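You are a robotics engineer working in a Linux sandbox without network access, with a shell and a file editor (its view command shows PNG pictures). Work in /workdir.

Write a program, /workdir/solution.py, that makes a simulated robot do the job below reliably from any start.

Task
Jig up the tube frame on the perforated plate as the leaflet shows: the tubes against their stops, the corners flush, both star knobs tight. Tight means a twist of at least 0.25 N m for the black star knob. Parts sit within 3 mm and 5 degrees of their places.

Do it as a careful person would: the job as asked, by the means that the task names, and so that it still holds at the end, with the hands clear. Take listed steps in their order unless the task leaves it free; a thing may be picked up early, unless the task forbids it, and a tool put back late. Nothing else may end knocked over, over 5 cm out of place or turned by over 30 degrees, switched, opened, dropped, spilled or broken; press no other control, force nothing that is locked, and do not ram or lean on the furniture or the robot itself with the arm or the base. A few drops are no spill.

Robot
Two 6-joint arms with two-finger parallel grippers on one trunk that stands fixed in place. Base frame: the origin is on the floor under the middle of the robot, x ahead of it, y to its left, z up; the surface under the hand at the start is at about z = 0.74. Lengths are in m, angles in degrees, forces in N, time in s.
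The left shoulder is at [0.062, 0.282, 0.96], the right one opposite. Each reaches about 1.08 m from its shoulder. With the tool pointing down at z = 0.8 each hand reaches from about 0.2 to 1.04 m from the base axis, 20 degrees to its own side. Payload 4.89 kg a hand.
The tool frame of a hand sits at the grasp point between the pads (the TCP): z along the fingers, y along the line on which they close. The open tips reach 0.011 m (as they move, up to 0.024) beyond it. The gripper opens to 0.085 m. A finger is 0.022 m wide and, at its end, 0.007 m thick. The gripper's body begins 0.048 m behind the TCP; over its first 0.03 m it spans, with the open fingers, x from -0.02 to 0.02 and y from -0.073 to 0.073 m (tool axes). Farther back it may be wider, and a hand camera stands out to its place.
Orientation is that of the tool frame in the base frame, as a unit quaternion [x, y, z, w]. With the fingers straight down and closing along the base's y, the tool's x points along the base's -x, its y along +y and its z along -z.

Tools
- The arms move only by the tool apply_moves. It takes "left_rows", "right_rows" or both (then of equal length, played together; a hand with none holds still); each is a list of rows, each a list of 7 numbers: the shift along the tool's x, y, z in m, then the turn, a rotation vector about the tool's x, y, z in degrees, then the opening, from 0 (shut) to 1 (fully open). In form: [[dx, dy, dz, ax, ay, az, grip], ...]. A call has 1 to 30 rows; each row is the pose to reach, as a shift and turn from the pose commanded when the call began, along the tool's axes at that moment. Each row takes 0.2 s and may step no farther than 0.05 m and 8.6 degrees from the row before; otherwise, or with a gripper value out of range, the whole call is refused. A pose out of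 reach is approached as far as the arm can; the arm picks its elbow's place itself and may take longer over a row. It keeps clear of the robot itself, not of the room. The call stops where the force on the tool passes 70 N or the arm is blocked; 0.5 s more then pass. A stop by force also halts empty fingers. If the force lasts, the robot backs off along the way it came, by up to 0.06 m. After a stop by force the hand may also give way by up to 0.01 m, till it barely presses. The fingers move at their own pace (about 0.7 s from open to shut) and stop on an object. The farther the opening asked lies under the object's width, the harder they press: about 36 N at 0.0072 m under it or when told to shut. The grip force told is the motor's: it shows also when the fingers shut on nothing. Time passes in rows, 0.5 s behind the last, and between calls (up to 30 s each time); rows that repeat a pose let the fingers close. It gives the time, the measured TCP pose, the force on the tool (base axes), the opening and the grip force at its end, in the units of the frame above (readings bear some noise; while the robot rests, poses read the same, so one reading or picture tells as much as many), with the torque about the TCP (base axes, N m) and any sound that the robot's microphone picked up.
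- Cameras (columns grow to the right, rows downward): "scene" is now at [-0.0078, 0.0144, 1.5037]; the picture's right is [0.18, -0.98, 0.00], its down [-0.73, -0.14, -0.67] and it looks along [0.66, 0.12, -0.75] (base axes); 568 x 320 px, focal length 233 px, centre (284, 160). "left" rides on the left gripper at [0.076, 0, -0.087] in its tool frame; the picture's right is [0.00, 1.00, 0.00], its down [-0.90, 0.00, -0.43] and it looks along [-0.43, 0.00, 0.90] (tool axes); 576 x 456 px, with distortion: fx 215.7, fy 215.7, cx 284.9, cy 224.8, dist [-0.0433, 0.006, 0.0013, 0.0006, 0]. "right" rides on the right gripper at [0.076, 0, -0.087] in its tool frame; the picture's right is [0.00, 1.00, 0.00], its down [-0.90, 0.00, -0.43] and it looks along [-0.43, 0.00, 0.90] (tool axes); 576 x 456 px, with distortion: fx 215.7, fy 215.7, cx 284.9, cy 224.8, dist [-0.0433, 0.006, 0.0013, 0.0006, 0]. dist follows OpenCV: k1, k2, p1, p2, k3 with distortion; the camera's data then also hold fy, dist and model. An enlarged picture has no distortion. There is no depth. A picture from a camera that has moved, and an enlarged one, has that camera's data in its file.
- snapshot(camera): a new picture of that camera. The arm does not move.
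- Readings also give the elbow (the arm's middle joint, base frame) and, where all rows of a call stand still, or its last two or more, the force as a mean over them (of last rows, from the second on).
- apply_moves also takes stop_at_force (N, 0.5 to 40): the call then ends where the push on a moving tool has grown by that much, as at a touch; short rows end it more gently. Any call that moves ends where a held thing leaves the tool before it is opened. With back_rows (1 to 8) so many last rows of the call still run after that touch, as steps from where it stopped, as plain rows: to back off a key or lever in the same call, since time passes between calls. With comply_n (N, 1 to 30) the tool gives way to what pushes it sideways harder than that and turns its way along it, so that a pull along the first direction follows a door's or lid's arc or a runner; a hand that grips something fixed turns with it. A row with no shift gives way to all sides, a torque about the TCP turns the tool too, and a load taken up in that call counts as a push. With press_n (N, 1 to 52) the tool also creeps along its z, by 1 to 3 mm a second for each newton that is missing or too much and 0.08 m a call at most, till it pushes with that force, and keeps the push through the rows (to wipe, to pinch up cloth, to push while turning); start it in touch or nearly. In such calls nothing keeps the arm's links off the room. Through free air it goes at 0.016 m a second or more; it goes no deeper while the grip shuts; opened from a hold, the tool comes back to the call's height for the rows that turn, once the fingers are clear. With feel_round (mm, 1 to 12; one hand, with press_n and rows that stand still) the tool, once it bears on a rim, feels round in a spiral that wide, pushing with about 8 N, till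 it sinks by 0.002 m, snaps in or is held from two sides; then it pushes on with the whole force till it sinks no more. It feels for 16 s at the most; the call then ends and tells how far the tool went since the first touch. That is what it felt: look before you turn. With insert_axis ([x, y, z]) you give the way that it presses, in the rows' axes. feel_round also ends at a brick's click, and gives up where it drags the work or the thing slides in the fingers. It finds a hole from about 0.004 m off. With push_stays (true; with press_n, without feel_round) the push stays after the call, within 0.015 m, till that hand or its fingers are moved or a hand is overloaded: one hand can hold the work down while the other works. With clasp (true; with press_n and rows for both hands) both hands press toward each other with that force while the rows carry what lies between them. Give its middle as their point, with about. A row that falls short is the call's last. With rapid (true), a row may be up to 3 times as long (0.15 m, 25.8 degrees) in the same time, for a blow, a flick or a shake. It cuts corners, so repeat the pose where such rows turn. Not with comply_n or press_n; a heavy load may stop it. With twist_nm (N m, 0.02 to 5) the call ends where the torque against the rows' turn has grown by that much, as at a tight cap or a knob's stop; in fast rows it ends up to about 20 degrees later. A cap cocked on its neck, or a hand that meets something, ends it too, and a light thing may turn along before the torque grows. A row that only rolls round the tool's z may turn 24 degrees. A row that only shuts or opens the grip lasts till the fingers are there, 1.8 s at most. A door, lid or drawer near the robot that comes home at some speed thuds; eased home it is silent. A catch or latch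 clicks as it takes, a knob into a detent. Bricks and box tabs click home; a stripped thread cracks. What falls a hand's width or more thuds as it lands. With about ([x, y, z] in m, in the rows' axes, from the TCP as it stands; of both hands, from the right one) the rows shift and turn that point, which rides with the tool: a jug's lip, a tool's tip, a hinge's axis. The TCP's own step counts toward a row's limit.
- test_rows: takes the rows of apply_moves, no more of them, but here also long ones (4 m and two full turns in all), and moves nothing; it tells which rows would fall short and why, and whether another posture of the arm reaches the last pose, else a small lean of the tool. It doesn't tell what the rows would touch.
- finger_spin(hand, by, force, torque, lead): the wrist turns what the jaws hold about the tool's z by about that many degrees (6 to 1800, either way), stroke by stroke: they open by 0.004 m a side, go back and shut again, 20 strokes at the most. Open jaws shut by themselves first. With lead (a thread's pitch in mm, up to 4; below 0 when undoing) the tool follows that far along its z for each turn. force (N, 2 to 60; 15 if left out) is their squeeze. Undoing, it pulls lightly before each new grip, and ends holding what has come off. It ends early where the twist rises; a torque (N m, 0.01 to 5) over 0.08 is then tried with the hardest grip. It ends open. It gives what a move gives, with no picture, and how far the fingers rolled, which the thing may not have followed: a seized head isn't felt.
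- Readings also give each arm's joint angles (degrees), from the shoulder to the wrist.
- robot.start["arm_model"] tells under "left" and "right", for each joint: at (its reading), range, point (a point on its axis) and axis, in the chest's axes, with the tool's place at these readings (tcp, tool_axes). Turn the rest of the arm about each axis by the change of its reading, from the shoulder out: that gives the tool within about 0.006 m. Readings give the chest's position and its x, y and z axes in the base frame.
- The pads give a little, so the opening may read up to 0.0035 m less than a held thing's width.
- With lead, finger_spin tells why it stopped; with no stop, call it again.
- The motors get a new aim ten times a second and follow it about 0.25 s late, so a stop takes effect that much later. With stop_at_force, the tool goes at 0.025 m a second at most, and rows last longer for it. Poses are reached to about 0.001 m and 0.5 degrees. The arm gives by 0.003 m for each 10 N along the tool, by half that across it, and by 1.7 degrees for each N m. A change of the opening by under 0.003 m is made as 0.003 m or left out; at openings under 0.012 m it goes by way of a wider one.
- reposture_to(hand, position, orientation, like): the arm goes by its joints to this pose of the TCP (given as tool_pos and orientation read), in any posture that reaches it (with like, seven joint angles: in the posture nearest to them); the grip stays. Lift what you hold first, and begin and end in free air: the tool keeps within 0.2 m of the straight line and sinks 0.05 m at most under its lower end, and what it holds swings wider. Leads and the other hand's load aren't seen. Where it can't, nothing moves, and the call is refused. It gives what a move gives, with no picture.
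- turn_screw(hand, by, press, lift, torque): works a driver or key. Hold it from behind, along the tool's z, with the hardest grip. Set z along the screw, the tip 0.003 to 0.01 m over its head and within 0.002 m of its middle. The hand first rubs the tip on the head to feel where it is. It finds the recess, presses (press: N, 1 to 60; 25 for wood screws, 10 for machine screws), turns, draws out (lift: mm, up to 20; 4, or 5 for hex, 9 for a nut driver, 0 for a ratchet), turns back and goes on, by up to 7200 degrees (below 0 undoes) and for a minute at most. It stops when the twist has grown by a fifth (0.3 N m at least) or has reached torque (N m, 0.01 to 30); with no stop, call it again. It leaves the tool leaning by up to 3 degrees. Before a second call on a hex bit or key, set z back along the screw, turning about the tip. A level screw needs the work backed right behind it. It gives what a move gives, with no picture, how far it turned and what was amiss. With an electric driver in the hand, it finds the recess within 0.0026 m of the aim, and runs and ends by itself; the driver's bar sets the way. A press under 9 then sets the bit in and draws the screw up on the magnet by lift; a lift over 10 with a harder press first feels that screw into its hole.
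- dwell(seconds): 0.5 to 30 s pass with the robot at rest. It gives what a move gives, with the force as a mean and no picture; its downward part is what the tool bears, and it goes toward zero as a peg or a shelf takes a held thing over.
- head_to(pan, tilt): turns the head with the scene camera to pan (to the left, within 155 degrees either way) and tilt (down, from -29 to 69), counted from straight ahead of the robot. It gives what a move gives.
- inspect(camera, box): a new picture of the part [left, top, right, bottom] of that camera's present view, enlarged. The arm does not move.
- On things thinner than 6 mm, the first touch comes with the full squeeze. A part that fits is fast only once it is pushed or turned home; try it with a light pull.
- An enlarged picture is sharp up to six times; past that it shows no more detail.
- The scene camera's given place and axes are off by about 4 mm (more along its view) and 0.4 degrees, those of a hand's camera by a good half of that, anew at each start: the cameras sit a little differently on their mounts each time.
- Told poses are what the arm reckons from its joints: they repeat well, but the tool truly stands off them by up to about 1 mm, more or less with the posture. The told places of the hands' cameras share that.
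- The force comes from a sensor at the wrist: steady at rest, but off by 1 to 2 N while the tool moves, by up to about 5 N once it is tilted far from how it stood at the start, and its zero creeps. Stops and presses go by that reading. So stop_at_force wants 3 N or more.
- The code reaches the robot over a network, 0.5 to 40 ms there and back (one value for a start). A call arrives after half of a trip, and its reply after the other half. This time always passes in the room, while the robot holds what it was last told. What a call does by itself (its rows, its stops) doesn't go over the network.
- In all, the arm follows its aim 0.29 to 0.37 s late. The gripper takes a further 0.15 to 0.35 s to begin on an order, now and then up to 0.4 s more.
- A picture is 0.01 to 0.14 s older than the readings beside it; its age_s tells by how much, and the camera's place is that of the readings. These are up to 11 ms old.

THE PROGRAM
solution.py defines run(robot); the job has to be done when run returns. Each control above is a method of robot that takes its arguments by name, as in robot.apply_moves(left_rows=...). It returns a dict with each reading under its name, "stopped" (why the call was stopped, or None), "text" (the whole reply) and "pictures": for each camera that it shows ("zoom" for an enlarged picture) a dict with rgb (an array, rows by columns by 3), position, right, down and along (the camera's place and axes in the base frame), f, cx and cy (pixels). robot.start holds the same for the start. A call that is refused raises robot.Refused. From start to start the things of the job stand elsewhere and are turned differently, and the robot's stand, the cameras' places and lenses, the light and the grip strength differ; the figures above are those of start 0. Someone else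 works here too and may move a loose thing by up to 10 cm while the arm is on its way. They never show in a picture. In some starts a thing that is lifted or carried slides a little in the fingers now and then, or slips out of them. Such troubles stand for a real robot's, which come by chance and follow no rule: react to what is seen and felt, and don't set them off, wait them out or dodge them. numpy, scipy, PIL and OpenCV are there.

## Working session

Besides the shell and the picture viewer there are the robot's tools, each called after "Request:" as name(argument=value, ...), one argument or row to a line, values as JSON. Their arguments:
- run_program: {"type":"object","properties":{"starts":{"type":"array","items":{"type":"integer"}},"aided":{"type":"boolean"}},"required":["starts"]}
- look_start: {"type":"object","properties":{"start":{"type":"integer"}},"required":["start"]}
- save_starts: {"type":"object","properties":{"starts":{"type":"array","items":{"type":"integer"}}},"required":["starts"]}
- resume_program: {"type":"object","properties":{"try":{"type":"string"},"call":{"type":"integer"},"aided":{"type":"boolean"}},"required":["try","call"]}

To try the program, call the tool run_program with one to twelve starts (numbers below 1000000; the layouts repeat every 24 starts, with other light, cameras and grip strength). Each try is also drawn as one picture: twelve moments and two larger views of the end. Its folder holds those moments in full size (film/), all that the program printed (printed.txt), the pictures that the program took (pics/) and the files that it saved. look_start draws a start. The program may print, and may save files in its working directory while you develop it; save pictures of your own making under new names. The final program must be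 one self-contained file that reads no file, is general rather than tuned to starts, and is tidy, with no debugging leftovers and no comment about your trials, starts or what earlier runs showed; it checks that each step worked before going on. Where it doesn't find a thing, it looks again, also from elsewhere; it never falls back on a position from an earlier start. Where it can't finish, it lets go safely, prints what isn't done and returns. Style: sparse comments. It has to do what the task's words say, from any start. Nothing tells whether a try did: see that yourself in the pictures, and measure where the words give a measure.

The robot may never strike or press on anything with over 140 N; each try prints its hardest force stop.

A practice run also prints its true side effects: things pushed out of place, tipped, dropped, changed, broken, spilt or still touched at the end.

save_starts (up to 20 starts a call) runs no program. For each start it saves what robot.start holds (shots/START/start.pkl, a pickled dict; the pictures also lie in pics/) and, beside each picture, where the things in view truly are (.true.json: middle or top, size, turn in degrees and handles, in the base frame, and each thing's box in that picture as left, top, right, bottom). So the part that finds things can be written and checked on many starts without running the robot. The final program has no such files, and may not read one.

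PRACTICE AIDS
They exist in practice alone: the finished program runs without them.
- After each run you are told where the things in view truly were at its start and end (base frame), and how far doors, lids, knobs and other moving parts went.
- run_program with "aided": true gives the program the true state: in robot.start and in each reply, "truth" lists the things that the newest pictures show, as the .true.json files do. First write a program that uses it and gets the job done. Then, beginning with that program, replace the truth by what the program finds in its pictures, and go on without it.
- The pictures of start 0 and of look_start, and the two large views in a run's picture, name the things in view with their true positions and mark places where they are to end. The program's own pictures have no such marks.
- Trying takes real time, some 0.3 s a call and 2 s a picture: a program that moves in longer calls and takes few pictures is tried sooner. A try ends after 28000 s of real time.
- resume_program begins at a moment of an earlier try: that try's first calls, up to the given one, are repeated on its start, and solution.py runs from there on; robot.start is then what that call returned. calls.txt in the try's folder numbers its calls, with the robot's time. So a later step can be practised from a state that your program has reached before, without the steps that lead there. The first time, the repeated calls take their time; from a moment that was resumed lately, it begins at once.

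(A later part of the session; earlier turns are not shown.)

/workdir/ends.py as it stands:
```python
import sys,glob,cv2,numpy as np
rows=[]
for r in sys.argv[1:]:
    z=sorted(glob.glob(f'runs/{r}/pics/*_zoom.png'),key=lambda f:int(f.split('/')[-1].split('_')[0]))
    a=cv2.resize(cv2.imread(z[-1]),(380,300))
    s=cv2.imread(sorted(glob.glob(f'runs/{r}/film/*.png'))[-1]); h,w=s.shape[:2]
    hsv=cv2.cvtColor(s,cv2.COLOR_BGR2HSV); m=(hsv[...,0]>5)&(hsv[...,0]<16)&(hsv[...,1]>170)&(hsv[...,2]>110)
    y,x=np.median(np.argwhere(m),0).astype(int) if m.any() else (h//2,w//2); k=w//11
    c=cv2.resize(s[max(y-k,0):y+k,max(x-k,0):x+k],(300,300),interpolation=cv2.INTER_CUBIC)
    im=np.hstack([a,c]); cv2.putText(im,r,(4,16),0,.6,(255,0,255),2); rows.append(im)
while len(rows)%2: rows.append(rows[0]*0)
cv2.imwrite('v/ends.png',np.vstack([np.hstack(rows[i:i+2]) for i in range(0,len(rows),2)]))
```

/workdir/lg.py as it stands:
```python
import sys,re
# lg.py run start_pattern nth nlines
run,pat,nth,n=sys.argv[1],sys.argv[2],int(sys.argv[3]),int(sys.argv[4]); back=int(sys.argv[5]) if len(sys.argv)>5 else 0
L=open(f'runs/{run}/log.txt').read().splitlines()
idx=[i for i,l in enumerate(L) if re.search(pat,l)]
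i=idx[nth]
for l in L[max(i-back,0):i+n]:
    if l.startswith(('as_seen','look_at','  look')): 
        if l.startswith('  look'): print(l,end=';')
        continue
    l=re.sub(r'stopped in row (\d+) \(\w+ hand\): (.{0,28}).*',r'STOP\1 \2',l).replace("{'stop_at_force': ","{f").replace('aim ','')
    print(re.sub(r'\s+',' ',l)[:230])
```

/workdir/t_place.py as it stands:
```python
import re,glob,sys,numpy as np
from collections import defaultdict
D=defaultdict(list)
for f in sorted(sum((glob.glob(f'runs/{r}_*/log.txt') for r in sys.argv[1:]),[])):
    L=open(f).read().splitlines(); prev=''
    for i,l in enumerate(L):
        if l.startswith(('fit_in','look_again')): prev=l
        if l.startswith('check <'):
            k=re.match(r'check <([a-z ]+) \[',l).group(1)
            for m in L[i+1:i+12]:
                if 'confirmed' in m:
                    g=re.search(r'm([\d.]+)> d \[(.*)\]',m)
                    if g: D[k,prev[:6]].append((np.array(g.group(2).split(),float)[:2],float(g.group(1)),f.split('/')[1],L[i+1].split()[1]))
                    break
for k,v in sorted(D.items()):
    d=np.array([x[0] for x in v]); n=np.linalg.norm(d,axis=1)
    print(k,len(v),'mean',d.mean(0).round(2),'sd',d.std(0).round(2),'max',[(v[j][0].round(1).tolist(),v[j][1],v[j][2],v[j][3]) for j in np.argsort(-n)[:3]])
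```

Request:
run_program(
  starts=[36,37,38,39,40,41,42,43,44,45,46,47],
)

```text
start 36: the program ran to its end; ended at 926 s after 521 calls; force stops 0; side effects: none; picture: runs/035_start36/film.png
truly, at the start (base frame, m): silver stop middle [0.57, 0.23, 0.766], turned -90.0 degrees; silver stop middle [0.564, 0.14, 0.76], turned -17.0 degrees; silver stop middle [0.62, 0.23, 0.766], turned -90.0 degrees; silver stop middle [0.612, 0.14, 0.76], turned -52.0 degrees; silver stop middle [0.67, 0.23, 0.766], turned -90.0 degrees; silver stop middle [0.67, 0.18, 0.766], turned -90.0 degrees; brass locating pin middle [0.789, 0.235, 0.751], turned -90.0 degrees; brass locating pin middle [0.552, -0.004, 0.764], turned 9.0 degrees; long square tube middle [0.697, -0.261, 0.752], turned -172.0 degrees; short square tube middle [0.617, -0.428, 0.752], turned 5.0 degrees; orange clamp bar middle [0.655, 0.305, 0.746], turned -83.0 degrees; thrust ring middle [0.836, 0.339, 0.744], turned 145.0 degrees; long square tube middle [0.69, -0.334, 0.752], turned 1.0 degrees; short square tube middle [0.829, -0.421, 0.752], turned 9.0 degrees; orange clamp bar middle [0.709, 0.449, 0.746], turned 60.0 degrees; thrust ring middle [0.589, 0.384, 0.744], turned -116.0 degrees
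truly, at the end (base frame, m): silver stop middle [0.795, 0.05, 0.784], turned -99.0 degrees; silver stop middle [0.595, -0.15, 0.784], turned -92.0 degrees; silver stop middle [0.795, -0.15, 0.784], turned 170.0 degrees; silver stop middle [0.595, 0.05, 0.784], turned -113.0 degrees; silver stop middle [0.695, -0.2, 0.784], turned -90.0 degrees; silver stop middle [0.695, 0.1, 0.784], turned -80.0 degrees; brass locating pin middle [0.745, -0.05, 0.788], turned -168.0 degrees; brass locating pin middle [0.645, -0.05, 0.788], turned -21.0 degrees; long square tube middle [0.77, -0.051, 0.794], turned -90.0 degrees; short square tube middle [0.695, 0.075, 0.794], turned 0.0 degrees; orange clamp bar middle [0.694, 0.05, 0.813], turned -90.0 degrees; long square tube middle [0.62, -0.05, 0.794], turned 90.0 degrees; short square tube middle [0.694, -0.175, 0.794], turned 0.0 degrees; orange clamp bar middle [0.695, -0.151, 0.813], turned 90.0 degrees; thrust ring middle [0.695, -0.151, 0.823], turned -153.0 degrees; drilled cross plate middle [0.695, -0.05, 0.795], turned -90.0 degrees
stopped in row 3 (left hand): the held thing left the tool; the commanded pose is now the measured one; looking again
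STUDY stop g0.65 at [-77 273  38] -> stop t30 m1.33
The frame is jigged up and both knobs are tight.

start 37: the program ran to its end; ended at 1008 s after 545 calls; force stops 0; side effects: none; picture: runs/035_start37/film.png
truly, at the start (base frame, m): silver stop middle [0.557, 0.408, 0.752], turned 90.0 degrees; silver stop middle [0.61, 0.339, 0.76], turned -75.0 degrees; silver stop middle [0.67, 0.43, 0.766], turned -90.0 degrees; silver stop middle [0.67, 0.38, 0.766], turned -90.0 degrees; silver stop middle [0.72, 0.43, 0.766], turned -90.0 degrees; silver stop middle [0.72, 0.38, 0.766], turned -90.0 degrees; brass locating pin middle [0.622, 0.559, 0.764], turned -179.0 degrees; brass locating pin middle [0.94, 0.483, 0.764], turned -98.0 degrees; long square tube middle [0.772, -0.072, 0.752], turned 9.0 degrees; short square tube middle [0.68, -0.311, 0.752], turned 160.0 degrees; orange clamp bar middle [0.645, 0.509, 0.746], turned -90.0 degrees; thrust ring middle [0.978, 0.401, 0.744], turned 158.0 degrees; long square tube middle [0.74, -0.134, 0.752], turned 1.0 degrees; short square tube middle [0.992, -0.169, 0.752], turned -41.0 degrees; orange clamp bar middle [0.736, 0.631, 0.746], turned 45.0 degrees; thrust ring middle [0.952, 0.604, 0.744], turned -6.0 degrees
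truly, at the end (base frame, m): silver stop middle [0.845, 0.05, 0.784], turned 18.0 degrees; silver stop middle [0.645, 0.25, 0.784], turned 1.0 degrees; silver stop middle [0.845, 0.25, 0.784], turned -99.0 degrees; silver stop middle [0.645, 0.05, 0.784], turned -144.0 degrees; silver stop middle [0.745, 0.0, 0.784], turned -146.0 degrees; silver stop middle [0.745, 0.3, 0.784], turned -80.0 degrees; brass locating pin middle [0.795, 0.15, 0.788], turned 155.0 degrees; brass locating pin middle [0.695, 0.15, 0.788], turned -128.0 degrees; long square tube middle [0.82, 0.148, 0.794], turned -90.0 degrees; short square tube middle [0.744, 0.275, 0.794], turned 180.0 degrees; orange clamp bar middle [0.746, 0.25, 0.813], turned -90.0 degrees; thrust ring middle [0.745, 0.05, 0.823], turned 143.0 degrees; long square tube middle [0.67, 0.149, 0.794], turned -90.0 degrees; short square tube middle [0.745, 0.024, 0.794], turned 0.0 degrees; orange clamp bar middle [0.745, 0.05, 0.813], turned 90.0 degrees; drilled cross plate middle [0.745, 0.15, 0.795], turned 90.0 degrees
stopped in row 4 (left hand): the held thing left the tool; the commanded pose is now the measured one; looking again
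STUDY long tube g0.77 at [  27 -221   12] -> long tube t0 m1.78
stopped in row 6 (left hand): the held thing left the tool; the commanded pose is now the measured one; looking again
STUDY long tube g0.77 at [ -20 -226   12] -> long tube t0 m1.77
The frame is jigged up and both knobs are tight.

start 38: the program ran to its end; ended at 812 s after 445 calls; force stops 0; side effects: none; picture: runs/035_start38/film.png
truly, at the start (base frame, m): silver stop middle [0.52, 0.23, 0.766], turned -90.0 degrees; silver stop middle [0.508, 0.105, 0.76], turned -57.0 degrees; silver stop middle [0.522, 0.284, 0.76], turned 90.0 degrees; silver stop middle [0.57, 0.18, 0.766], turned -90.0 degrees; silver stop middle [0.62, 0.23, 0.766], turned -90.0 degrees; silver stop middle [0.62, 0.18, 0.766], turned -90.0 degrees; brass locating pin middle [0.696, 0.361, 0.764], turned -5.0 degrees; brass locating pin middle [0.789, 0.022, 0.764], turned 113.0 degrees; long square tube middle [0.667, -0.258, 0.752], turned -6.0 degrees; short square tube middle [0.606, -0.427, 0.752], turned 144.0 degrees; orange clamp bar middle [0.8, 0.495, 0.746], turned 140.0 degrees; thrust ring middle [0.597, 0.322, 0.744], turned -98.0 degrees; long square tube middle [0.615, -0.333, 0.752], turned -3.0 degrees; short square tube middle [0.763, -0.409, 0.752], turned -166.0 degrees; orange clamp bar middle [0.574, 0.383, 0.746], turned -98.0 degrees; thrust ring middle [0.607, 0.443, 0.744], turned 179.0 degrees
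truly, at the end (base frame, m): silver stop middle [0.745, 0.05, 0.784], turned -112.0 degrees; silver stop middle [0.545, 0.05, 0.784], turned -18.0 degrees; silver stop middle [0.745, -0.15, 0.784], turned 59.0 degrees; silver stop middle [0.545, -0.15, 0.784], turned -104.0 degrees; silver stop middle [0.645, -0.2, 0.784], turned -91.0 degrees; silver stop middle [0.645, 0.1, 0.784], turned -79.0 degrees; brass locating pin middle [0.695, -0.05, 0.788], turned -42.0 degrees; brass locating pin middle [0.595, -0.05, 0.788], turned 83.0 degrees; long square tube middle [0.57, -0.05, 0.794], turned 90.0 degrees; short square tube middle [0.644, -0.175, 0.794], turned -180.0 degrees; orange clamp bar middle [0.645, -0.15, 0.813], turned 90.0 degrees; thrust ring middle [0.645, 0.049, 0.823], turned -120.0 degrees; long square tube middle [0.72, -0.05, 0.794], turned 90.0 degrees; short square tube middle [0.645, 0.075, 0.794], turned 179.0 degrees; orange clamp bar middle [0.646, 0.05, 0.813], turned -90.0 degrees; thrust ring middle [0.644, -0.15, 0.823], turned 126.0 degrees
The frame is jigged up and both knobs are tight.

start 39: the program ran to its end; ended at 1088 s after 587 calls; force stops 0; side effects: none; picture: runs/035_start39/film.png
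truly, at the start (base frame, m): silver stop middle [0.579, 0.407, 0.76], turned -102.0 degrees; silver stop middle [0.584, 0.32, 0.76], turned 153.0 degrees; silver stop middle [0.67, 0.38, 0.766], turned -90.0 degrees; silver stop middle [0.67, 0.33, 0.766], turned -90.0 degrees; silver stop middle [0.72, 0.38, 0.766], turned -90.0 degrees; silver stop middle [0.72, 0.33, 0.766], turned -90.0 degrees; brass locating pin middle [0.829, 0.567, 0.764], turned 145.0 degrees; brass locating pin middle [0.785, 0.463, 0.764], turned 132.0 degrees; long square tube middle [0.776, -0.107, 0.752], turned 10.0 degrees; short square tube middle [0.642, -0.253, 0.752], turned 4.0 degrees; orange clamp bar middle [0.652, 0.487, 0.746], turned -97.0 degrees; thrust ring middle [0.776, 0.521, 0.744], turned -117.0 degrees; long square tube middle [0.758, -0.19, 0.752], turned -3.0 degrees; short square tube middle [0.882, -0.274, 0.752], turned -6.0 degrees; orange clamp bar middle [0.698, 0.638, 0.746], turned -175.0 degrees; thrust ring middle [0.94, 0.365, 0.744], turned 138.0 degrees
truly, at the end (base frame, m): silver stop middle [0.845, 0.0, 0.784], turned -117.0 degrees; silver stop middle [0.645, 0.0, 0.784], turned 129.0 degrees; silver stop middle [0.845, 0.2, 0.784], turned -105.0 degrees; silver stop middle [0.645, 0.2, 0.784], turned -99.0 degrees; silver stop middle [0.745, -0.05, 0.784], turned -145.0 degrees; silver stop middle [0.745, 0.25, 0.784], turned -125.0 degrees; brass locating pin middle [0.795, 0.1, 0.788], turned 107.0 degrees; brass locating pin middle [0.695, 0.1, 0.788], turned 102.0 degrees; long square tube middle [0.67, 0.099, 0.794], turned -90.0 degrees; short square tube middle [0.745, 0.225, 0.794], turned 0.0 degrees; orange clamp bar middle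 [0.745, 0.2, 0.813], turned -90.0 degrees; thrust ring middle [0.745, 0.0, 0.823], turned -155.0 degrees; long square tube middle [0.82, 0.099, 0.794], turned -90.0 degrees; short square tube middle [0.744, -0.026, 0.794], turned 0.0 degrees; orange clamp bar middle [0.745, 0.0, 0.813], turned 90.0 degrees; thrust ring middle [0.744, 0.2, 0.823], turned 123.0 degrees
stopped in row 5 (left hand): the held thing left the tool; the commanded pose is now the measured one; looking again
STUDY short tube g0.71 at [-103 -354   12] -> short tube t0 m1.72
stopped in row 5 (right hand): the held thing left the tool; the commanded pose is now the measured one; looking again
STUDY short tube g0.74 at [  33 -417   12] -> short tube t0 m1.69
stopped in row 5 (right hand): the held thing left the tool; the commanded pose is now the measured one; looking again
STUDY cross plate g0.66 at [ -28 -385    5] -> cross plate t0 m1.66
The frame is jigged up and both knobs are tight.

start 40: the program ran to its end; ended at 918 s after 495 calls; force stops 0; side effects: none; picture: runs/035_start40/film.png
truly, at the start (base frame, m): silver stop middle [0.52, 0.28, 0.766], turned -90.0 degrees; silver stop middle [0.515, 0.187, 0.76], turned 108.0 degrees; silver stop middle [0.57, 0.28, 0.766], turned -90.0 degrees; silver stop middle [0.57, 0.23, 0.766], turned -90.0 degrees; silver stop middle [0.62, 0.28, 0.766], turned -90.0 degrees; silver stop middle [0.62, 0.23, 0.766], turned -90.0 degrees; brass locating pin middle [0.778, 0.425, 0.764], turned -169.0 degrees; brass locating pin middle [0.721, 0.352, 0.764], turned 118.0 degrees; long square tube middle [0.63, -0.192, 0.752], turned -6.0 degrees; short square tube middle [0.545, -0.362, 0.752], turned 15.0 degrees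; orange clamp bar middle [0.602, 0.356, 0.746], turned -93.0 degrees; thrust ring middle [0.706, 0.55, 0.744], turned -53.0 degrees; long square tube middle [0.7, -0.277, 0.752], turned -1.0 degrees; short square tube middle [0.711, -0.38, 0.752], turned -2.0 degrees; orange clamp bar middle [0.577, 0.44, 0.746], turned -94.0 degrees; thrust ring middle [0.881, 0.441, 0.744], turned -168.0 degrees
truly, at the end (base frame, m): silver stop middle [0.745, -0.1, 0.784], turned -112.0 degrees; silver stop middle [0.545, 0.1, 0.784], turned 50.0 degrees; silver stop middle [0.745, 0.1, 0.784], turned -98.0 degrees; silver stop middle [0.545, -0.1, 0.784], turned -112.0 degrees; silver stop middle [0.645, -0.15, 0.784], turned -125.0 degrees; silver stop middle [0.645, 0.15, 0.784], turned -79.0 degrees; brass locating pin middle [0.695, 0.0, 0.788], turned 169.0 degrees; brass locating pin middle [0.595, 0.0, 0.788], turned 88.0 degrees; long square tube middle [0.57, 0.001, 0.794], turned 90.0 degrees; short square tube middle [0.645, 0.125, 0.794], turned 0.0 degrees; orange clamp bar middle [0.645, 0.1, 0.813], turned -90.0 degrees; thrust ring middle [0.646, -0.1, 0.823], turned -105.0 degrees; long square tube middle [0.72, 0.0, 0.794], turned 90.0 degrees; short square tube middle [0.645, -0.126, 0.794], turned 0.0 degrees; orange clamp bar middle [0.646, -0.1, 0.813], turned -90.0 degrees; drilled cross plate middle [0.645, 0.0, 0.795], turned 90.0 degrees
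the knob was missed; looking again
STUDY knob g0.70 at [166 224  13] -> knob t0 m1.38
The frame is jigged up and both knobs are tight.

start 41: the program ran to its end; ended at 772 s after 446 calls; force stops 0; side effects: none; picture: runs/035_start41/film.png
truly, at the start (base frame, m): silver stop middle [0.542, 0.403, 0.76], turned -125.0 degrees; silver stop middle [0.57, 0.28, 0.766], turned -90.0 degrees; silver stop middle [0.62, 0.33, 0.766], turned -90.0 degrees; silver stop middle [0.62, 0.28, 0.766], turned -90.0 degrees; silver stop middle [0.67, 0.33, 0.766], turned -90.0 degrees; silver stop middle [0.67, 0.28, 0.766], turned -90.0 degrees; brass locating pin middle [0.944, 0.468, 0.764], turned 125.0 degrees; brass locating pin middle [0.752, 0.479, 0.764], turned 119.0 degrees; long square tube middle [0.726, -0.163, 0.752], turned 12.0 degrees; short square tube middle [0.61, -0.307, 0.752], turned -4.0 degrees; orange clamp bar middle [0.657, 0.402, 0.746], turned -93.0 degrees; thrust ring middle [0.826, 0.533, 0.744], turned -177.0 degrees; long square tube middle [0.657, -0.243, 0.752], turned -2.0 degrees; short square tube middle [0.885, -0.351, 0.752], turned -13.0 degrees; orange clamp bar middle [0.628, 0.53, 0.746], turned 74.0 degrees; thrust ring middle [0.752, 0.532, 0.744], turned -164.0 degrees
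truly, at the end (base frame, m): silver stop middle [0.795, -0.05, 0.784], turned -154.0 degrees; silver stop middle [0.595, -0.05, 0.784], turned -112.0 degrees; silver stop middle [0.795, 0.15, 0.784], turned -100.0 degrees; silver stop middle [0.595, 0.15, 0.784], turned -98.0 degrees; silver stop middle [0.695, -0.1, 0.784], turned -135.0 degrees; silver stop middle [0.695, 0.2, 0.784], turned -125.0 degrees; brass locating pin middle [0.745, 0.05, 0.788], turned 95.0 degrees; brass locating pin middle [0.645, 0.05, 0.788], turned 82.0 degrees; long square tube middle [0.77, 0.049, 0.794], turned -90.0 degrees; short square tube middle [0.696, 0.175, 0.794], turned -1.0 degrees; orange clamp bar middle [0.695, 0.15, 0.813], turned -90.0 degrees; thrust ring middle [0.695, -0.05, 0.823], turned 139.0 degrees; long square tube middle [0.62, 0.05, 0.794], turned -90.0 degrees; short square tube middle [0.695, -0.075, 0.794], turned 0.0 degrees; orange clamp bar middle [0.696, -0.05, 0.813], turned 90.0 degrees; thrust ring middle [0.695, 0.15, 0.823], turned 158.0 degrees
The frame is jigged up and both knobs are tight.

start 42: the program ran to its end; ended at 1064 s after 572 calls; force stops 0; side effects: none; picture: runs/035_start42/film.png
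truly, at the start (base frame, m): silver stop middle [0.511, 0.397, 0.752], turned -90.0 degrees; silver stop middle [0.56, 0.34, 0.76], turned 96.0 degrees; silver stop middle [0.62, 0.43, 0.766], turned -90.0 degrees; silver stop middle [0.62, 0.38, 0.766], turned -90.0 degrees; silver stop middle [0.67, 0.43, 0.766], turned -90.0 degrees; silver stop middle [0.67, 0.38, 0.766], turned -90.0 degrees; brass locating pin middle [0.587, 0.666, 0.764], turned 130.0 degrees; brass locating pin middle [0.862, 0.406, 0.764], turned -121.0 degrees; long square tube middle [0.715, -0.044, 0.752], turned 8.0 degrees; short square tube middle [0.674, -0.264, 0.752], turned 174.0 degrees; orange clamp bar middle [0.607, 0.501, 0.746], turned -96.0 degrees; thrust ring middle [0.999, 0.357, 0.744], turned 109.0 degrees; long square tube middle [0.689, -0.156, 0.752], turned 8.0 degrees; short square tube middle [0.86, -0.167, 0.752], turned 86.0 degrees; orange clamp bar middle [0.604, 0.587, 0.746], turned -98.0 degrees; drilled cross plate middle [0.613, -0.34, 0.745], turned -84.0 degrees
truly, at the end (base frame, m): silver stop middle [0.795, 0.05, 0.784], turned 18.0 degrees; silver stop middle [0.595, 0.25, 0.784], turned 146.0 degrees; silver stop middle [0.795, 0.25, 0.784], turned -100.0 degrees; silver stop middle [0.595, 0.05, 0.784], turned -144.0 degrees; silver stop middle [0.695, 0.0, 0.784], turned -144.0 degrees; silver stop middle [0.695, 0.3, 0.784], turned -158.0 degrees; brass locating pin middle [0.745, 0.15, 0.788], turned 77.0 degrees; brass locating pin middle [0.645, 0.15, 0.788], turned -144.0 degrees; long square tube middle [0.62, 0.15, 0.794], turned -90.0 degrees; short square tube middle [0.694, 0.275, 0.794], turned 180.0 degrees; orange clamp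 bar middle [0.696, 0.25, 0.813], turned -90.0 degrees; thrust ring middle [0.695, 0.05, 0.823], turned 117.0 degrees; long square tube middle [0.77, 0.15, 0.794], turned -90.0 degrees; short square tube middle [0.695, 0.024, 0.794], turned 0.0 degrees; orange clamp bar middle [0.695, 0.049, 0.813], turned -90.0 degrees; drilled cross plate middle [0.695, 0.15, 0.795], turned -90.0 degrees
the hand fell short; looking again
the knob was missed; looking again
STUDY knob g0.75 at [107 310  13] -> knob t0 m1.45
The frame is jigged up and both knobs are tight.

start 43: the program ran to its end; ended at 795 s after 447 calls; force stops 0; side effects: none; picture: runs/035_start43/film.png
truly, at the start (base frame, m): silver stop middle [0.413, 0.295, 0.76], turned 146.0 degrees; silver stop middle [0.448, 0.18, 0.76], turned 172.0 degrees; silver stop middle [0.52, 0.28, 0.766], turned -90.0 degrees; silver stop middle [0.52, 0.23, 0.766], turned -90.0 degrees; silver stop middle [0.57, 0.28, 0.766], turned -90.0 degrees; silver stop middle [0.57, 0.23, 0.766], turned -90.0 degrees; brass locating pin middle [0.724, 0.444, 0.764], turned -2.0 degrees; brass locating pin middle [0.757, 0.386, 0.764], turned 60.0 degrees; long square tube middle [0.63, -0.207, 0.752], turned 11.0 degrees; short square tube middle [0.457, -0.46, 0.752], turned -115.0 degrees; orange clamp bar middle [0.53, 0.355, 0.746], turned -91.0 degrees; thrust ring middle [0.434, 0.549, 0.744], turned 33.0 degrees; long square tube middle [0.581, -0.285, 0.752], turned -4.0 degrees; short square tube middle [0.627, -0.356, 0.752], turned 3.0 degrees; orange clamp bar middle [0.537, 0.439, 0.746], turned -85.0 degrees; thrust ring middle [0.675, 0.361, 0.744], turned 155.0 degrees
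truly, at the end (base frame, m): silver stop middle [0.695, -0.1, 0.784], turned 124.0 degrees; silver stop middle [0.495, 0.1, 0.784], turned 81.0 degrees; silver stop middle [0.695, 0.1, 0.784], turned -99.0 degrees; silver stop middle [0.495, -0.1, 0.784], turned -103.0 degrees; silver stop middle [0.595, -0.15, 0.784], turned -125.0 degrees; silver stop middle [0.595, 0.15, 0.784], turned -90.0 degrees; brass locating pin middle [0.645, 0.0, 0.788], turned -38.0 degrees; brass locating pin middle [0.545, 0.0, 0.788], turned 22.0 degrees; long square tube middle [0.52, 0.001, 0.794], turned 90.0 degrees; short square tube middle [0.595, -0.126, 0.794], turned 180.0 degrees; orange clamp bar middle [0.596, 0.1, 0.813], turned -90.0 degrees; thrust ring middle [0.595, -0.1, 0.823], turned -35.0 degrees; long square tube middle [0.67, 0.001, 0.794], turned 90.0 degrees; short square tube middle [0.595, 0.125, 0.794], turned -1.0 degrees; orange clamp bar middle [0.595, -0.1, 0.813], turned -90.0 degrees; thrust ring middle [0.595, 0.1, 0.823], turned 125.0 degrees
The frame is jigged up and both knobs are tight.

start 44: the program ran to its end; ended at 1150 s after 631 calls; force stops 0; side effects: none; picture: runs/035_start44/film.png
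truly, at the start (base frame, m): silver stop middle [0.578, 0.304, 0.76], turned 107.0 degrees; silver stop middle [0.575, 0.145, 0.76], turned 12.0 degrees; silver stop middle [0.67, 0.28, 0.766], turned -90.0 degrees; silver stop middle [0.692, 0.191, 0.76], turned 159.0 degrees; silver stop middle [0.72, 0.28, 0.766], turned -90.0 degrees; silver stop middle [0.72, 0.23, 0.766], turned -90.0 degrees; brass locating pin middle [0.656, 0.549, 0.764], turned -178.0 degrees; brass locating pin middle [0.984, 0.363, 0.764], turned -82.0 degrees; long square tube middle [0.754, -0.225, 0.752], turned -2.0 degrees; short square tube middle [0.626, -0.385, 0.752], turned -26.0 degrees; orange clamp bar middle [0.693, 0.357, 0.746], turned -94.0 degrees; thrust ring middle [0.581, 0.213, 0.744], turned 156.0 degrees; long square tube middle [0.757, -0.274, 0.752], turned -2.0 degrees; short square tube middle [0.978, -0.254, 0.752], turned 170.0 degrees; orange clamp bar middle [0.887, 0.558, 0.746], turned -65.0 degrees; thrust ring middle [0.704, 0.474, 0.744], turned 88.0 degrees
truly, at the end (base frame, m): silver stop middle [0.845, 0.1, 0.784], turned 93.0 degrees; silver stop middle [0.845, -0.1, 0.784], turned 92.0 degrees; silver stop middle [0.745, -0.15, 0.784], turned -135.0 degrees; silver stop middle [0.645, 0.1, 0.784], turned -134.0 degrees; silver stop middle [0.745, 0.15, 0.784], turned -126.0 degrees; silver stop middle [0.645, -0.1, 0.784], turned -91.0 degrees; brass locating pin middle [0.795, 0.0, 0.788], turned 137.0 degrees; brass locating pin middle [0.695, 0.0, 0.788], turned -112.0 degrees; long square tube middle [0.82, 0.0, 0.794], turned 90.0 degrees; short square tube middle [0.744, 0.125, 0.794], turned 0.0 degrees; orange clamp bar middle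 [0.745, 0.099, 0.813], turned -90.0 degrees; thrust ring middle [0.744, 0.1, 0.823], turned 134.0 degrees; long square tube middle [0.67, 0.0, 0.794], turned 90.0 degrees; short square tube middle [0.745, -0.125, 0.794], turned -180.0 degrees; orange clamp bar middle [0.745, -0.1, 0.813], turned -90.0 degrees; thrust ring middle [0.745, -0.101, 0.823], turned 43.0 degrees
the stop was missed; looking again
STUDY stop g0.80 at [-163  178   20] -> stop t0 m1.21
stopped in row 3 (left hand): the held thing left the tool; the commanded pose is now the measured one; looking again
STUDY stop g0.61 at [-165  146   12] -> stop t90 m1.09
stopped in row 4 (right hand): the held thing left the tool; the commanded pose is now the measured one; looking again
STUDY long tube g0.71 at [   9 -226   12] -> long tube t0 m1.69
stopped in row 5 (right hand): the held thing left the tool; the commanded pose is now the measured one; looking again
STUDY short tube g0.67 at [ 235 -254   12] -> short tube t0 m1.63
The frame is jigged up and both knobs are tight.

start 45: the program ran to its end; ended at 775 s after 442 calls; force stops 0; side effects: none; picture: runs/035_start45/film.png
truly, at the start (base frame, m): silver stop middle [0.52, 0.23, 0.766], turned -90.0 degrees; silver stop middle [0.52, 0.18, 0.766], turned -90.0 degrees; silver stop middle [0.57, 0.23, 0.766], turned -90.0 degrees; silver stop middle [0.57, 0.18, 0.766], turned -90.0 degrees; silver stop middle [0.707, 0.324, 0.76], turned 118.0 degrees; silver stop middle [0.62, 0.18, 0.766], turned -90.0 degrees; brass locating pin middle [0.463, 0.058, 0.764], turned 52.0 degrees; brass locating pin middle [0.923, 0.254, 0.764], turned 120.0 degrees; long square tube middle [0.651, -0.272, 0.752], turned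 6.0 degrees; short square tube middle [0.573, -0.448, 0.752], turned -23.0 degrees; orange clamp bar middle [0.551, 0.3, 0.746], turned -87.0 degrees; thrust ring middle [0.734, 0.399, 0.744], turned 57.0 degrees; long square tube middle [0.67, -0.342, 0.752], turned 0.0 degrees; short square tube middle [0.837, -0.403, 0.752], turned -164.0 degrees; orange clamp bar middle [0.555, 0.455, 0.746], turned -46.0 degrees; thrust ring middle [0.785, 0.187, 0.744], turned 110.0 degrees
truly, at the end (base frame, m): silver stop middle [0.745, -0.15, 0.784], turned -103.0 degrees; silver stop middle [0.545, 0.05, 0.784], turned -101.0 degrees; silver stop middle [0.645, -0.2, 0.784], turned -100.0 degrees; silver stop middle [0.545, -0.15, 0.784], turned -114.0 degrees; silver stop middle [0.745, 0.05, 0.784], turned 95.0 degrees; silver stop middle [0.645, 0.1, 0.784], turned -81.0 degrees; brass locating pin middle [0.595, -0.05, 0.788], turned 52.0 degrees; brass locating pin middle [0.695, -0.05, 0.788], turned 89.0 degrees; long square tube middle [0.72, -0.05, 0.794], turned 90.0 degrees; short square tube middle [0.645, -0.176, 0.794], turned 1.0 degrees; orange clamp bar middle [0.645, 0.05, 0.813], turned -90.0 degrees; thrust ring middle [0.645, -0.15, 0.823], turned 12.0 degrees; long square tube middle [0.57, -0.049, 0.794], turned 90.0 degrees; short square tube middle [0.645, 0.075, 0.794], turned 180.0 degrees; orange clamp bar middle [0.645, -0.151, 0.813], turned -90.0 degrees; thrust ring middle [0.645, 0.05, 0.823], turned 96.0 degrees
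The frame is jigged up and both knobs are tight.

start 46: the program ran to its end; ended at 827 s after 453 calls; force stops 0; side effects: none; picture: runs/035_start46/film.png
truly, at the start (base frame, m): silver stop middle [0.505, 0.401, 0.76], turned 103.0 degrees; silver stop middle [0.524, 0.28, 0.76], turned 128.0 degrees; silver stop middle [0.62, 0.33, 0.766], turned -90.0 degrees; silver stop middle [0.62, 0.28, 0.766], turned -90.0 degrees; silver stop middle [0.67, 0.33, 0.766], turned -90.0 degrees; silver stop middle [0.67, 0.28, 0.766], turned -90.0 degrees; brass locating pin middle [0.839, 0.464, 0.764], turned -55.0 degrees; brass locating pin middle [0.828, 0.372, 0.764], turned -174.0 degrees; long square tube middle [0.7, -0.147, 0.752], turned -5.0 degrees; short square tube middle [0.584, -0.301, 0.752], turned -16.0 degrees; orange clamp bar middle [0.625, 0.402, 0.746], turned -96.0 degrees; thrust ring middle [0.852, 0.518, 0.744], turned -38.0 degrees; long square tube middle [0.778, -0.223, 0.752], turned -5.0 degrees; short square tube middle [0.83, -0.302, 0.752], turned 166.0 degrees; orange clamp bar middle [0.598, 0.534, 0.746], turned 66.0 degrees; thrust ring middle [0.736, 0.563, 0.744], turned 80.0 degrees
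truly, at the end (base frame, m): silver stop middle [0.795, -0.05, 0.784], turned 75.0 degrees; silver stop middle [0.595, -0.05, 0.784], turned 103.0 degrees; silver stop middle [0.795, 0.15, 0.784], turned -98.0 degrees; silver stop middle [0.595, 0.15, 0.784], turned -77.0 degrees; silver stop middle [0.695, -0.1, 0.784], turned -135.0 degrees; silver stop middle [0.695, 0.2, 0.784], turned -100.0 degrees; brass locating pin middle [0.745, 0.05, 0.788], turned -93.0 degrees; brass locating pin middle [0.645, 0.05, 0.788], turned 165.0 degrees; long square tube middle [0.62, 0.05, 0.794], turned 90.0 degrees; short square tube middle [0.695, 0.175, 0.794], turned 0.0 degrees; orange clamp bar middle [0.695, 0.15, 0.813], turned -90.0 degrees; thrust ring middle [0.696, 0.15, 0.823], turned -69.0 degrees; long square tube middle [0.77, 0.049, 0.794], turned 90.0 degrees; short square tube middle [0.695, -0.075, 0.794], turned -180.0 degrees; orange clamp bar middle [0.694, -0.051, 0.813], turned 90.0 degrees; thrust ring middle [0.695, -0.05, 0.823], turned 27.0 degrees
The frame is jigged up and both knobs are tight.

start 47: the program ran to its end; ended at 925 s after 498 calls; force stops 0; side effects: none; picture: runs/035_start47/film.png
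truly, at the start (base frame, m): silver stop middle [0.62, 0.38, 0.766], turned -90.0 degrees; silver stop middle [0.62, 0.33, 0.766], turned -90.0 degrees; silver stop middle [0.67, 0.38, 0.766], turned -90.0 degrees; silver stop middle [0.666, 0.293, 0.76], turned -180.0 degrees; silver stop middle [0.849, 0.412, 0.76], turned 172.0 degrees; silver stop middle [0.72, 0.33, 0.766], turned -90.0 degrees; brass locating pin middle [0.607, 0.092, 0.764], turned 147.0 degrees; brass locating pin middle [0.893, 0.3, 0.764], turned 142.0 degrees; long square tube middle [0.742, -0.103, 0.752], turned -179.0 degrees; short square tube middle [0.741, -0.236, 0.752], turned -7.0 degrees; orange clamp bar middle [0.646, 0.446, 0.746], turned -94.0 degrees; thrust ring middle [0.699, 0.589, 0.744], turned 38.0 degrees; long square tube middle [0.71, -0.168, 0.752], turned -1.0 degrees; short square tube middle [0.91, -0.241, 0.752], turned -6.0 degrees; orange clamp bar middle [0.949, 0.525, 0.746], turned 93.0 degrees; thrust ring middle [0.8, 0.665, 0.744], turned -105.0 degrees
truly, at the end (base frame, m): silver stop middle [0.845, 0.0, 0.784], turned -112.0 degrees; silver stop middle [0.645, 0.2, 0.784], turned -100.0 degrees; silver stop middle [0.745, -0.05, 0.784], turned -144.0 degrees; silver stop middle [0.645, 0.0, 0.784], turned -111.0 degrees; silver stop middle [0.845, 0.2, 0.784], turned 158.0 degrees; silver stop middle [0.745, 0.25, 0.784], turned -124.0 degrees; brass locating pin middle [0.695, 0.1, 0.788], turned 132.0 degrees; brass locating pin middle [0.795, 0.1, 0.788], turned 126.0 degrees; long square tube middle [0.67, 0.099, 0.794], turned 90.0 degrees; short square tube middle [0.745, 0.225, 0.794], turned -1.0 degrees; orange clamp bar middle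 [0.746, 0.2, 0.813], turned -90.0 degrees; thrust ring middle [0.745, 0.2, 0.823], turned 8.0 degrees; long square tube middle [0.82, 0.099, 0.794], turned -90.0 degrees; short square tube middle [0.745, -0.026, 0.794], turned 0.0 degrees; orange clamp bar middle [0.745, 0.0, 0.813], turned 90.0 degrees; thrust ring middle [0.745, -0.001, 0.823], turned -157.0 degrees
the short tube was missed; looking again
STUDY short tube g0.74 at [   1 -283   12] -> short tube t0 m1.61
The frame is jigged up and both knobs are tight.
```

```bash
cd /workdir; python lg.py 035_start42 "fell short" 0 8 12 | cut -c1-230; python t_place.py 035 | cut -c1-260; python lg.py 035_start37 "fit_in.*long tube" 2 24 3 | cut -c1-230; bash -c 'python ends.py 035_start{36,37,38,39,40,41,42,43,44,45,46,47}'
```

```text
 t578.3 l n2 [0.9966 0.3536 0.9662] [-29. 12.1] w38.0 F[-0.1 -1.1 0.6] T[ 0.16 -0.03 0.02] 
  look #72; confirmed <ring [0.9992 0.355 0.7445] b0.0 t0 m0.63> d [-1.69 0.19 0. ]
 -> look_at [0. 0. 0.]
 t580.6 l n3 [0.9997 0.3548 0.9488] [-29.5 12.1] w38.0 F[-0.9 -0.5 0.6] T[ 0.08 -0.14 0.02] 
 t587.3 l n30 {f6} [0.9996 0.355 0.8346] [-29.5 12.1] w38.0 F[-0.9 -0.6 0.7] T[ 0.11 -0.12 0.02] 
 t591.6 l n18 {f6} [1.0002 0.3545 0.7665] [-29.5 12.1] w38.0 F[ 0.1 -0.9 0.2] T[0.14 0. 0.02] 
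 t593.0 l n1 [1.0002 0.3545 0.7667] [-29.5 12.1] w28.1 F[ 0.1 -0.9 0.8] T[ 0.16 -0.04 0.03] 
 -> take [left <ring [0.9992 0.355 0.7445] b0.0 t0 m0.47> pick[ 0.9997 0.3547 0.7667 -29.4512 12. ] place[ 0.6967 0.0503 0.8457 -21.9512 12. ] open0.038 c3.2]
fit_in [ 0.6967 0.0503 0.8457 -21.9512 12. ] <ring [0.6962 0.0506 0.8235] b0.0 t0 m0.00>
 t595.1 l n8 [0.999 0.3551 0.9565] [-29.5 12. ] w28.1 F[-0.1 -0.7 0.2] T[ 0.12 -0.02 0. ] 
 ! fit_in Surprise('the hand fell short')
 ! step_toward Surprise('the hand fell short')
look_again 0
empty_hand
 t596.5 l n4 [0.9992 0.3551 0.9568] [-29.5 12. ] w28.1 F[ 0.2 -0.5 0.1] T[ 0.09 0.02 -0.01] 
set_down [ 0.7258 0.5508 0.7667 23.0488 12. ] <ring [0.7252 0.5505 0.7445] b0.0 t0 m0.00>
 t599.6 l n11 [0.7261 0.5512 0.9486] [23. 12.2] w28.1 F[ 0.1 -0.8 -0.4] T[0.15 0. 0.01] 
 t601.9 l n8 [0.7257 0.5513 0.7793] [22.8 11.7] w28.1 F[ 0.3 -1. 0. ] T[0.15 0.05 0.05] 
('bar', 'fit_in') 24 mean [ 0.44 -0.05] sd [0.32 0.29] max [([1.0, -0.1], 0.65, '035_start41', 'l'), ([0.8, 0.4], 0.78, '035_start38', 'l'), ([0.8, 0.3], 0.78, '035_start47', 'l')]
('bar', 'look_a') 1 mean [ 0.63 -0.8 ] sd [0. 0.] max [([0.6, -0.8], 0.7, '035_start42', 'r')]
('cross plate', 'fit_in') 12 mean [0.46 0.08] sd [0.13 0.36] max [([0.5, -0.7], 0.71, '035_start43', 'r'), ([0.8, -0.2], 0.85, '035_start41', 'r'), ([0.6, -0.2], 0.82, '035_start39', 'r')]
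('cross plate', 'look_a') 3 mean [0.42 0.38] sd [0.03 0.19] max [([0.4, 0.5], 0.78, '035_start42', 'l'), ([0.4, 0.5], 0.82, '035_start42', 'r'), ([0.4, 0.1], 0.79, '035_start40', 'l')]
('knob', 'fit_in') 24 mean [ 0.47 -0.19] sd [0.18 0.23] max [([0.9, 0.2], 0.68, '035_start39', 'l'), ([0.8, -0.3], 0.64, '035_start41', 'l'), ([0.5, -0.6], 0.75, '035_start36', 'l')]
('long tube', 'fit_in') 24 mean [ 0.2 -0.1] sd [0.29 0.46] max [([0.3, -1.1], 0.78, '035_start37', 'l'), ([0.4, -0.8], 0.78, '035_start37', 'l'), ([0.6, -0.5], 0.74, '035_start39', 'l')]
('long tube', 'look_a') 11 mean [ 0.13 -0.08] sd [0.24 0.49] max [([0.0, -1.2], 0.97, '035_start37', 'l'), ([-0.4, -0.6], 0.95, '035_start47', 'l'), ([0.4, 0.3], 0.65, '035_start39', 'l')]
('pin', 'fit_in') 24 mean [ 0.16 -0.01] sd [0.13 0.17] max [([0.3, 0.3], 0.79, '035_start36', 'l'), ([0.5, -0.0], 0.76, '035_start39', 'l'), ([0.4, -0.2], 0.74, '035_start40', 'l')]
('ring', 'fit_in') 24 mean [-0.05  0.13] sd [0.46 0.34] max [([-0.9, 0.4], 0.52, '035_start44', 'l'), ([0.6, -0.7], 0.51, '035_start44', 'l'), ([0.8, -0.2], 0.59, '035_start40', 'l')]
('short tube', 'fit_in') 24 mean [-0.28  0.04] sd [0.43 0.5 ] max [([-1.1, -0.1], 0.97, '035_start36', 'r'), ([-1.0, 0.3], 0.7, '035_start42', 'l'), ([-0.7, -0.7], 0.5, '035_start37', 'r')]
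('short tube', 'look_a') 4 mean [-0.42  0.27] sd [0.12 0.29] max [([-0.6, 0.3], 0.97, '035_start44', 'r'), ([-0.3, 0.5], 0.55, '035_start39', 'l'), ([-0.3, 0.5], 0.55, '035_start39', 'l')]
('stop', 'fit_in') 72 mean [ 0.01 -0.02] sd [0.18 0.15] max [([0.3, -0.3], 0.7, '035_start41', 'l'), ([0.3, 0.3], 0.75, '035_start47', 'l'), ([0.2, -0.3], 0.68, '035_start45', 'l')]
 t401.9 l n10 {f6} [ 0.7078 -0.135 0.7709] [0.7 0. ] w35.6 F[-1. 0.5 0.4] T[-0.06 -0.15 0.01] 
 t403.1 l n1 [ 0.7078 -0.1349 0.771 ] [0.3 0. ] w25.1 F[-1.3 0.4 0.8] T[ 0.02 -0.21 0.09] 
 -> take [left <long tube [ 0.7398 -0.1342 0.7525] b0.5 t0 m0.82> pick[ 0.7078 -0.1345 0.7706 0.5278 0. ] place[ 0.6695 0.1821 0.8126 -89.9773 0. ] open0.035 c1.7]
fit_in [ 0.6695 0.1821 0.8126 -89.9773 0. ] <long tube [0.6695 0.1501 0.7945] b90.0 t0 m0.00>
 t404.6 l n4 [ 0.7076 -0.1342 0.8684] [ 0.3 -0.1] w25.1 F[ 0.1 0.9 -3.5] T[-0.11 0.14 0. ] 
 t406.3 l n13 [0.6908 0.0001 0.8693] [-38.1 0.1] w0.0 F[-0.5 0.1 0.5] T[-0.01 -0.08 -0.01] STOP6 the held thing left the tool
 ! fit_in Surprise('STOP6 the held thing left the tool
 ! step_toward Surprise('STOP6 the held thing left the tool
look_again 0
empty_hand
 t407.7 l n4 [ 0.6909 -0.0001 0.8692] [-38. -0.] w0.0 F[-0.5 -0.1 0.6] T[ 0.03 -0.09 0. ] 
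 t409.1 l n1 [ 0.6909 -0.0001 0.8692] [-38. -0.] w34.8 F[-0.4 0. 0.6] T[ 0. -0.08 0. ] 
 t410.5 l n4 [ 0.6906 -0.0002 0.95 ] [-38. 0.3] w34.8 F[-0.7 0.1 -0.3] T[-0.01 -0.11 0. ] 
 t412.8 l n8 [0.7455 0.1703 1.0504] [-0.1 -0.1] w85.3 F[0.1 0.6 0.1] T[-0.09 0. 0. ] 
  look #61; t415.1 l n8 [0.7437 0.3898 1.049 ] [-0.2 -0.1] w85.3 F[-0.6 0. 0.8] T[ 0. -0.1 0.01] 
  look #62; t417.2 l n7 [0.9287 0.4113 1.0502] [0.3 4.5] w85.3 F[-0.3 0.8 0.5] T[-0.12 -0.04 0.01] 
  look #63; t419.6 l n8 [0.9059 0.6167 1.0508] [0.2 7.6] w85.3 F[ 0. -0.1 0.9] T[0.01 0.02 0.02] 
  look #64; t421.8 l n7 [0.7446 0.6308 1.0499] [-0.2 0.2] w85.3 F[-0.7 0.4 0.2] T[-0.04 -0.1 0.01] 
  look #65; t424.5 l n10 [0.4196 0.6204 1.0509] [-0.2 -0.2] w85.3 F[-0.5 0.7 0. ] T[-0.09 -0.08 -0.01] 
 t429.5 r n20 [0.8224 0.0606 1.051 ] [-0. 16.4] w85.3 F[-1. 1.1 -1.5] T[-0.16 -0.18 -0.06] 
  look #66; t431.6 r n7 [ 0.7446 -0.0902 1.0494] [0. 0.3] w85.3 F[-0.1 0.9 -0.5] T[-0.14 0. 0.02] 
```

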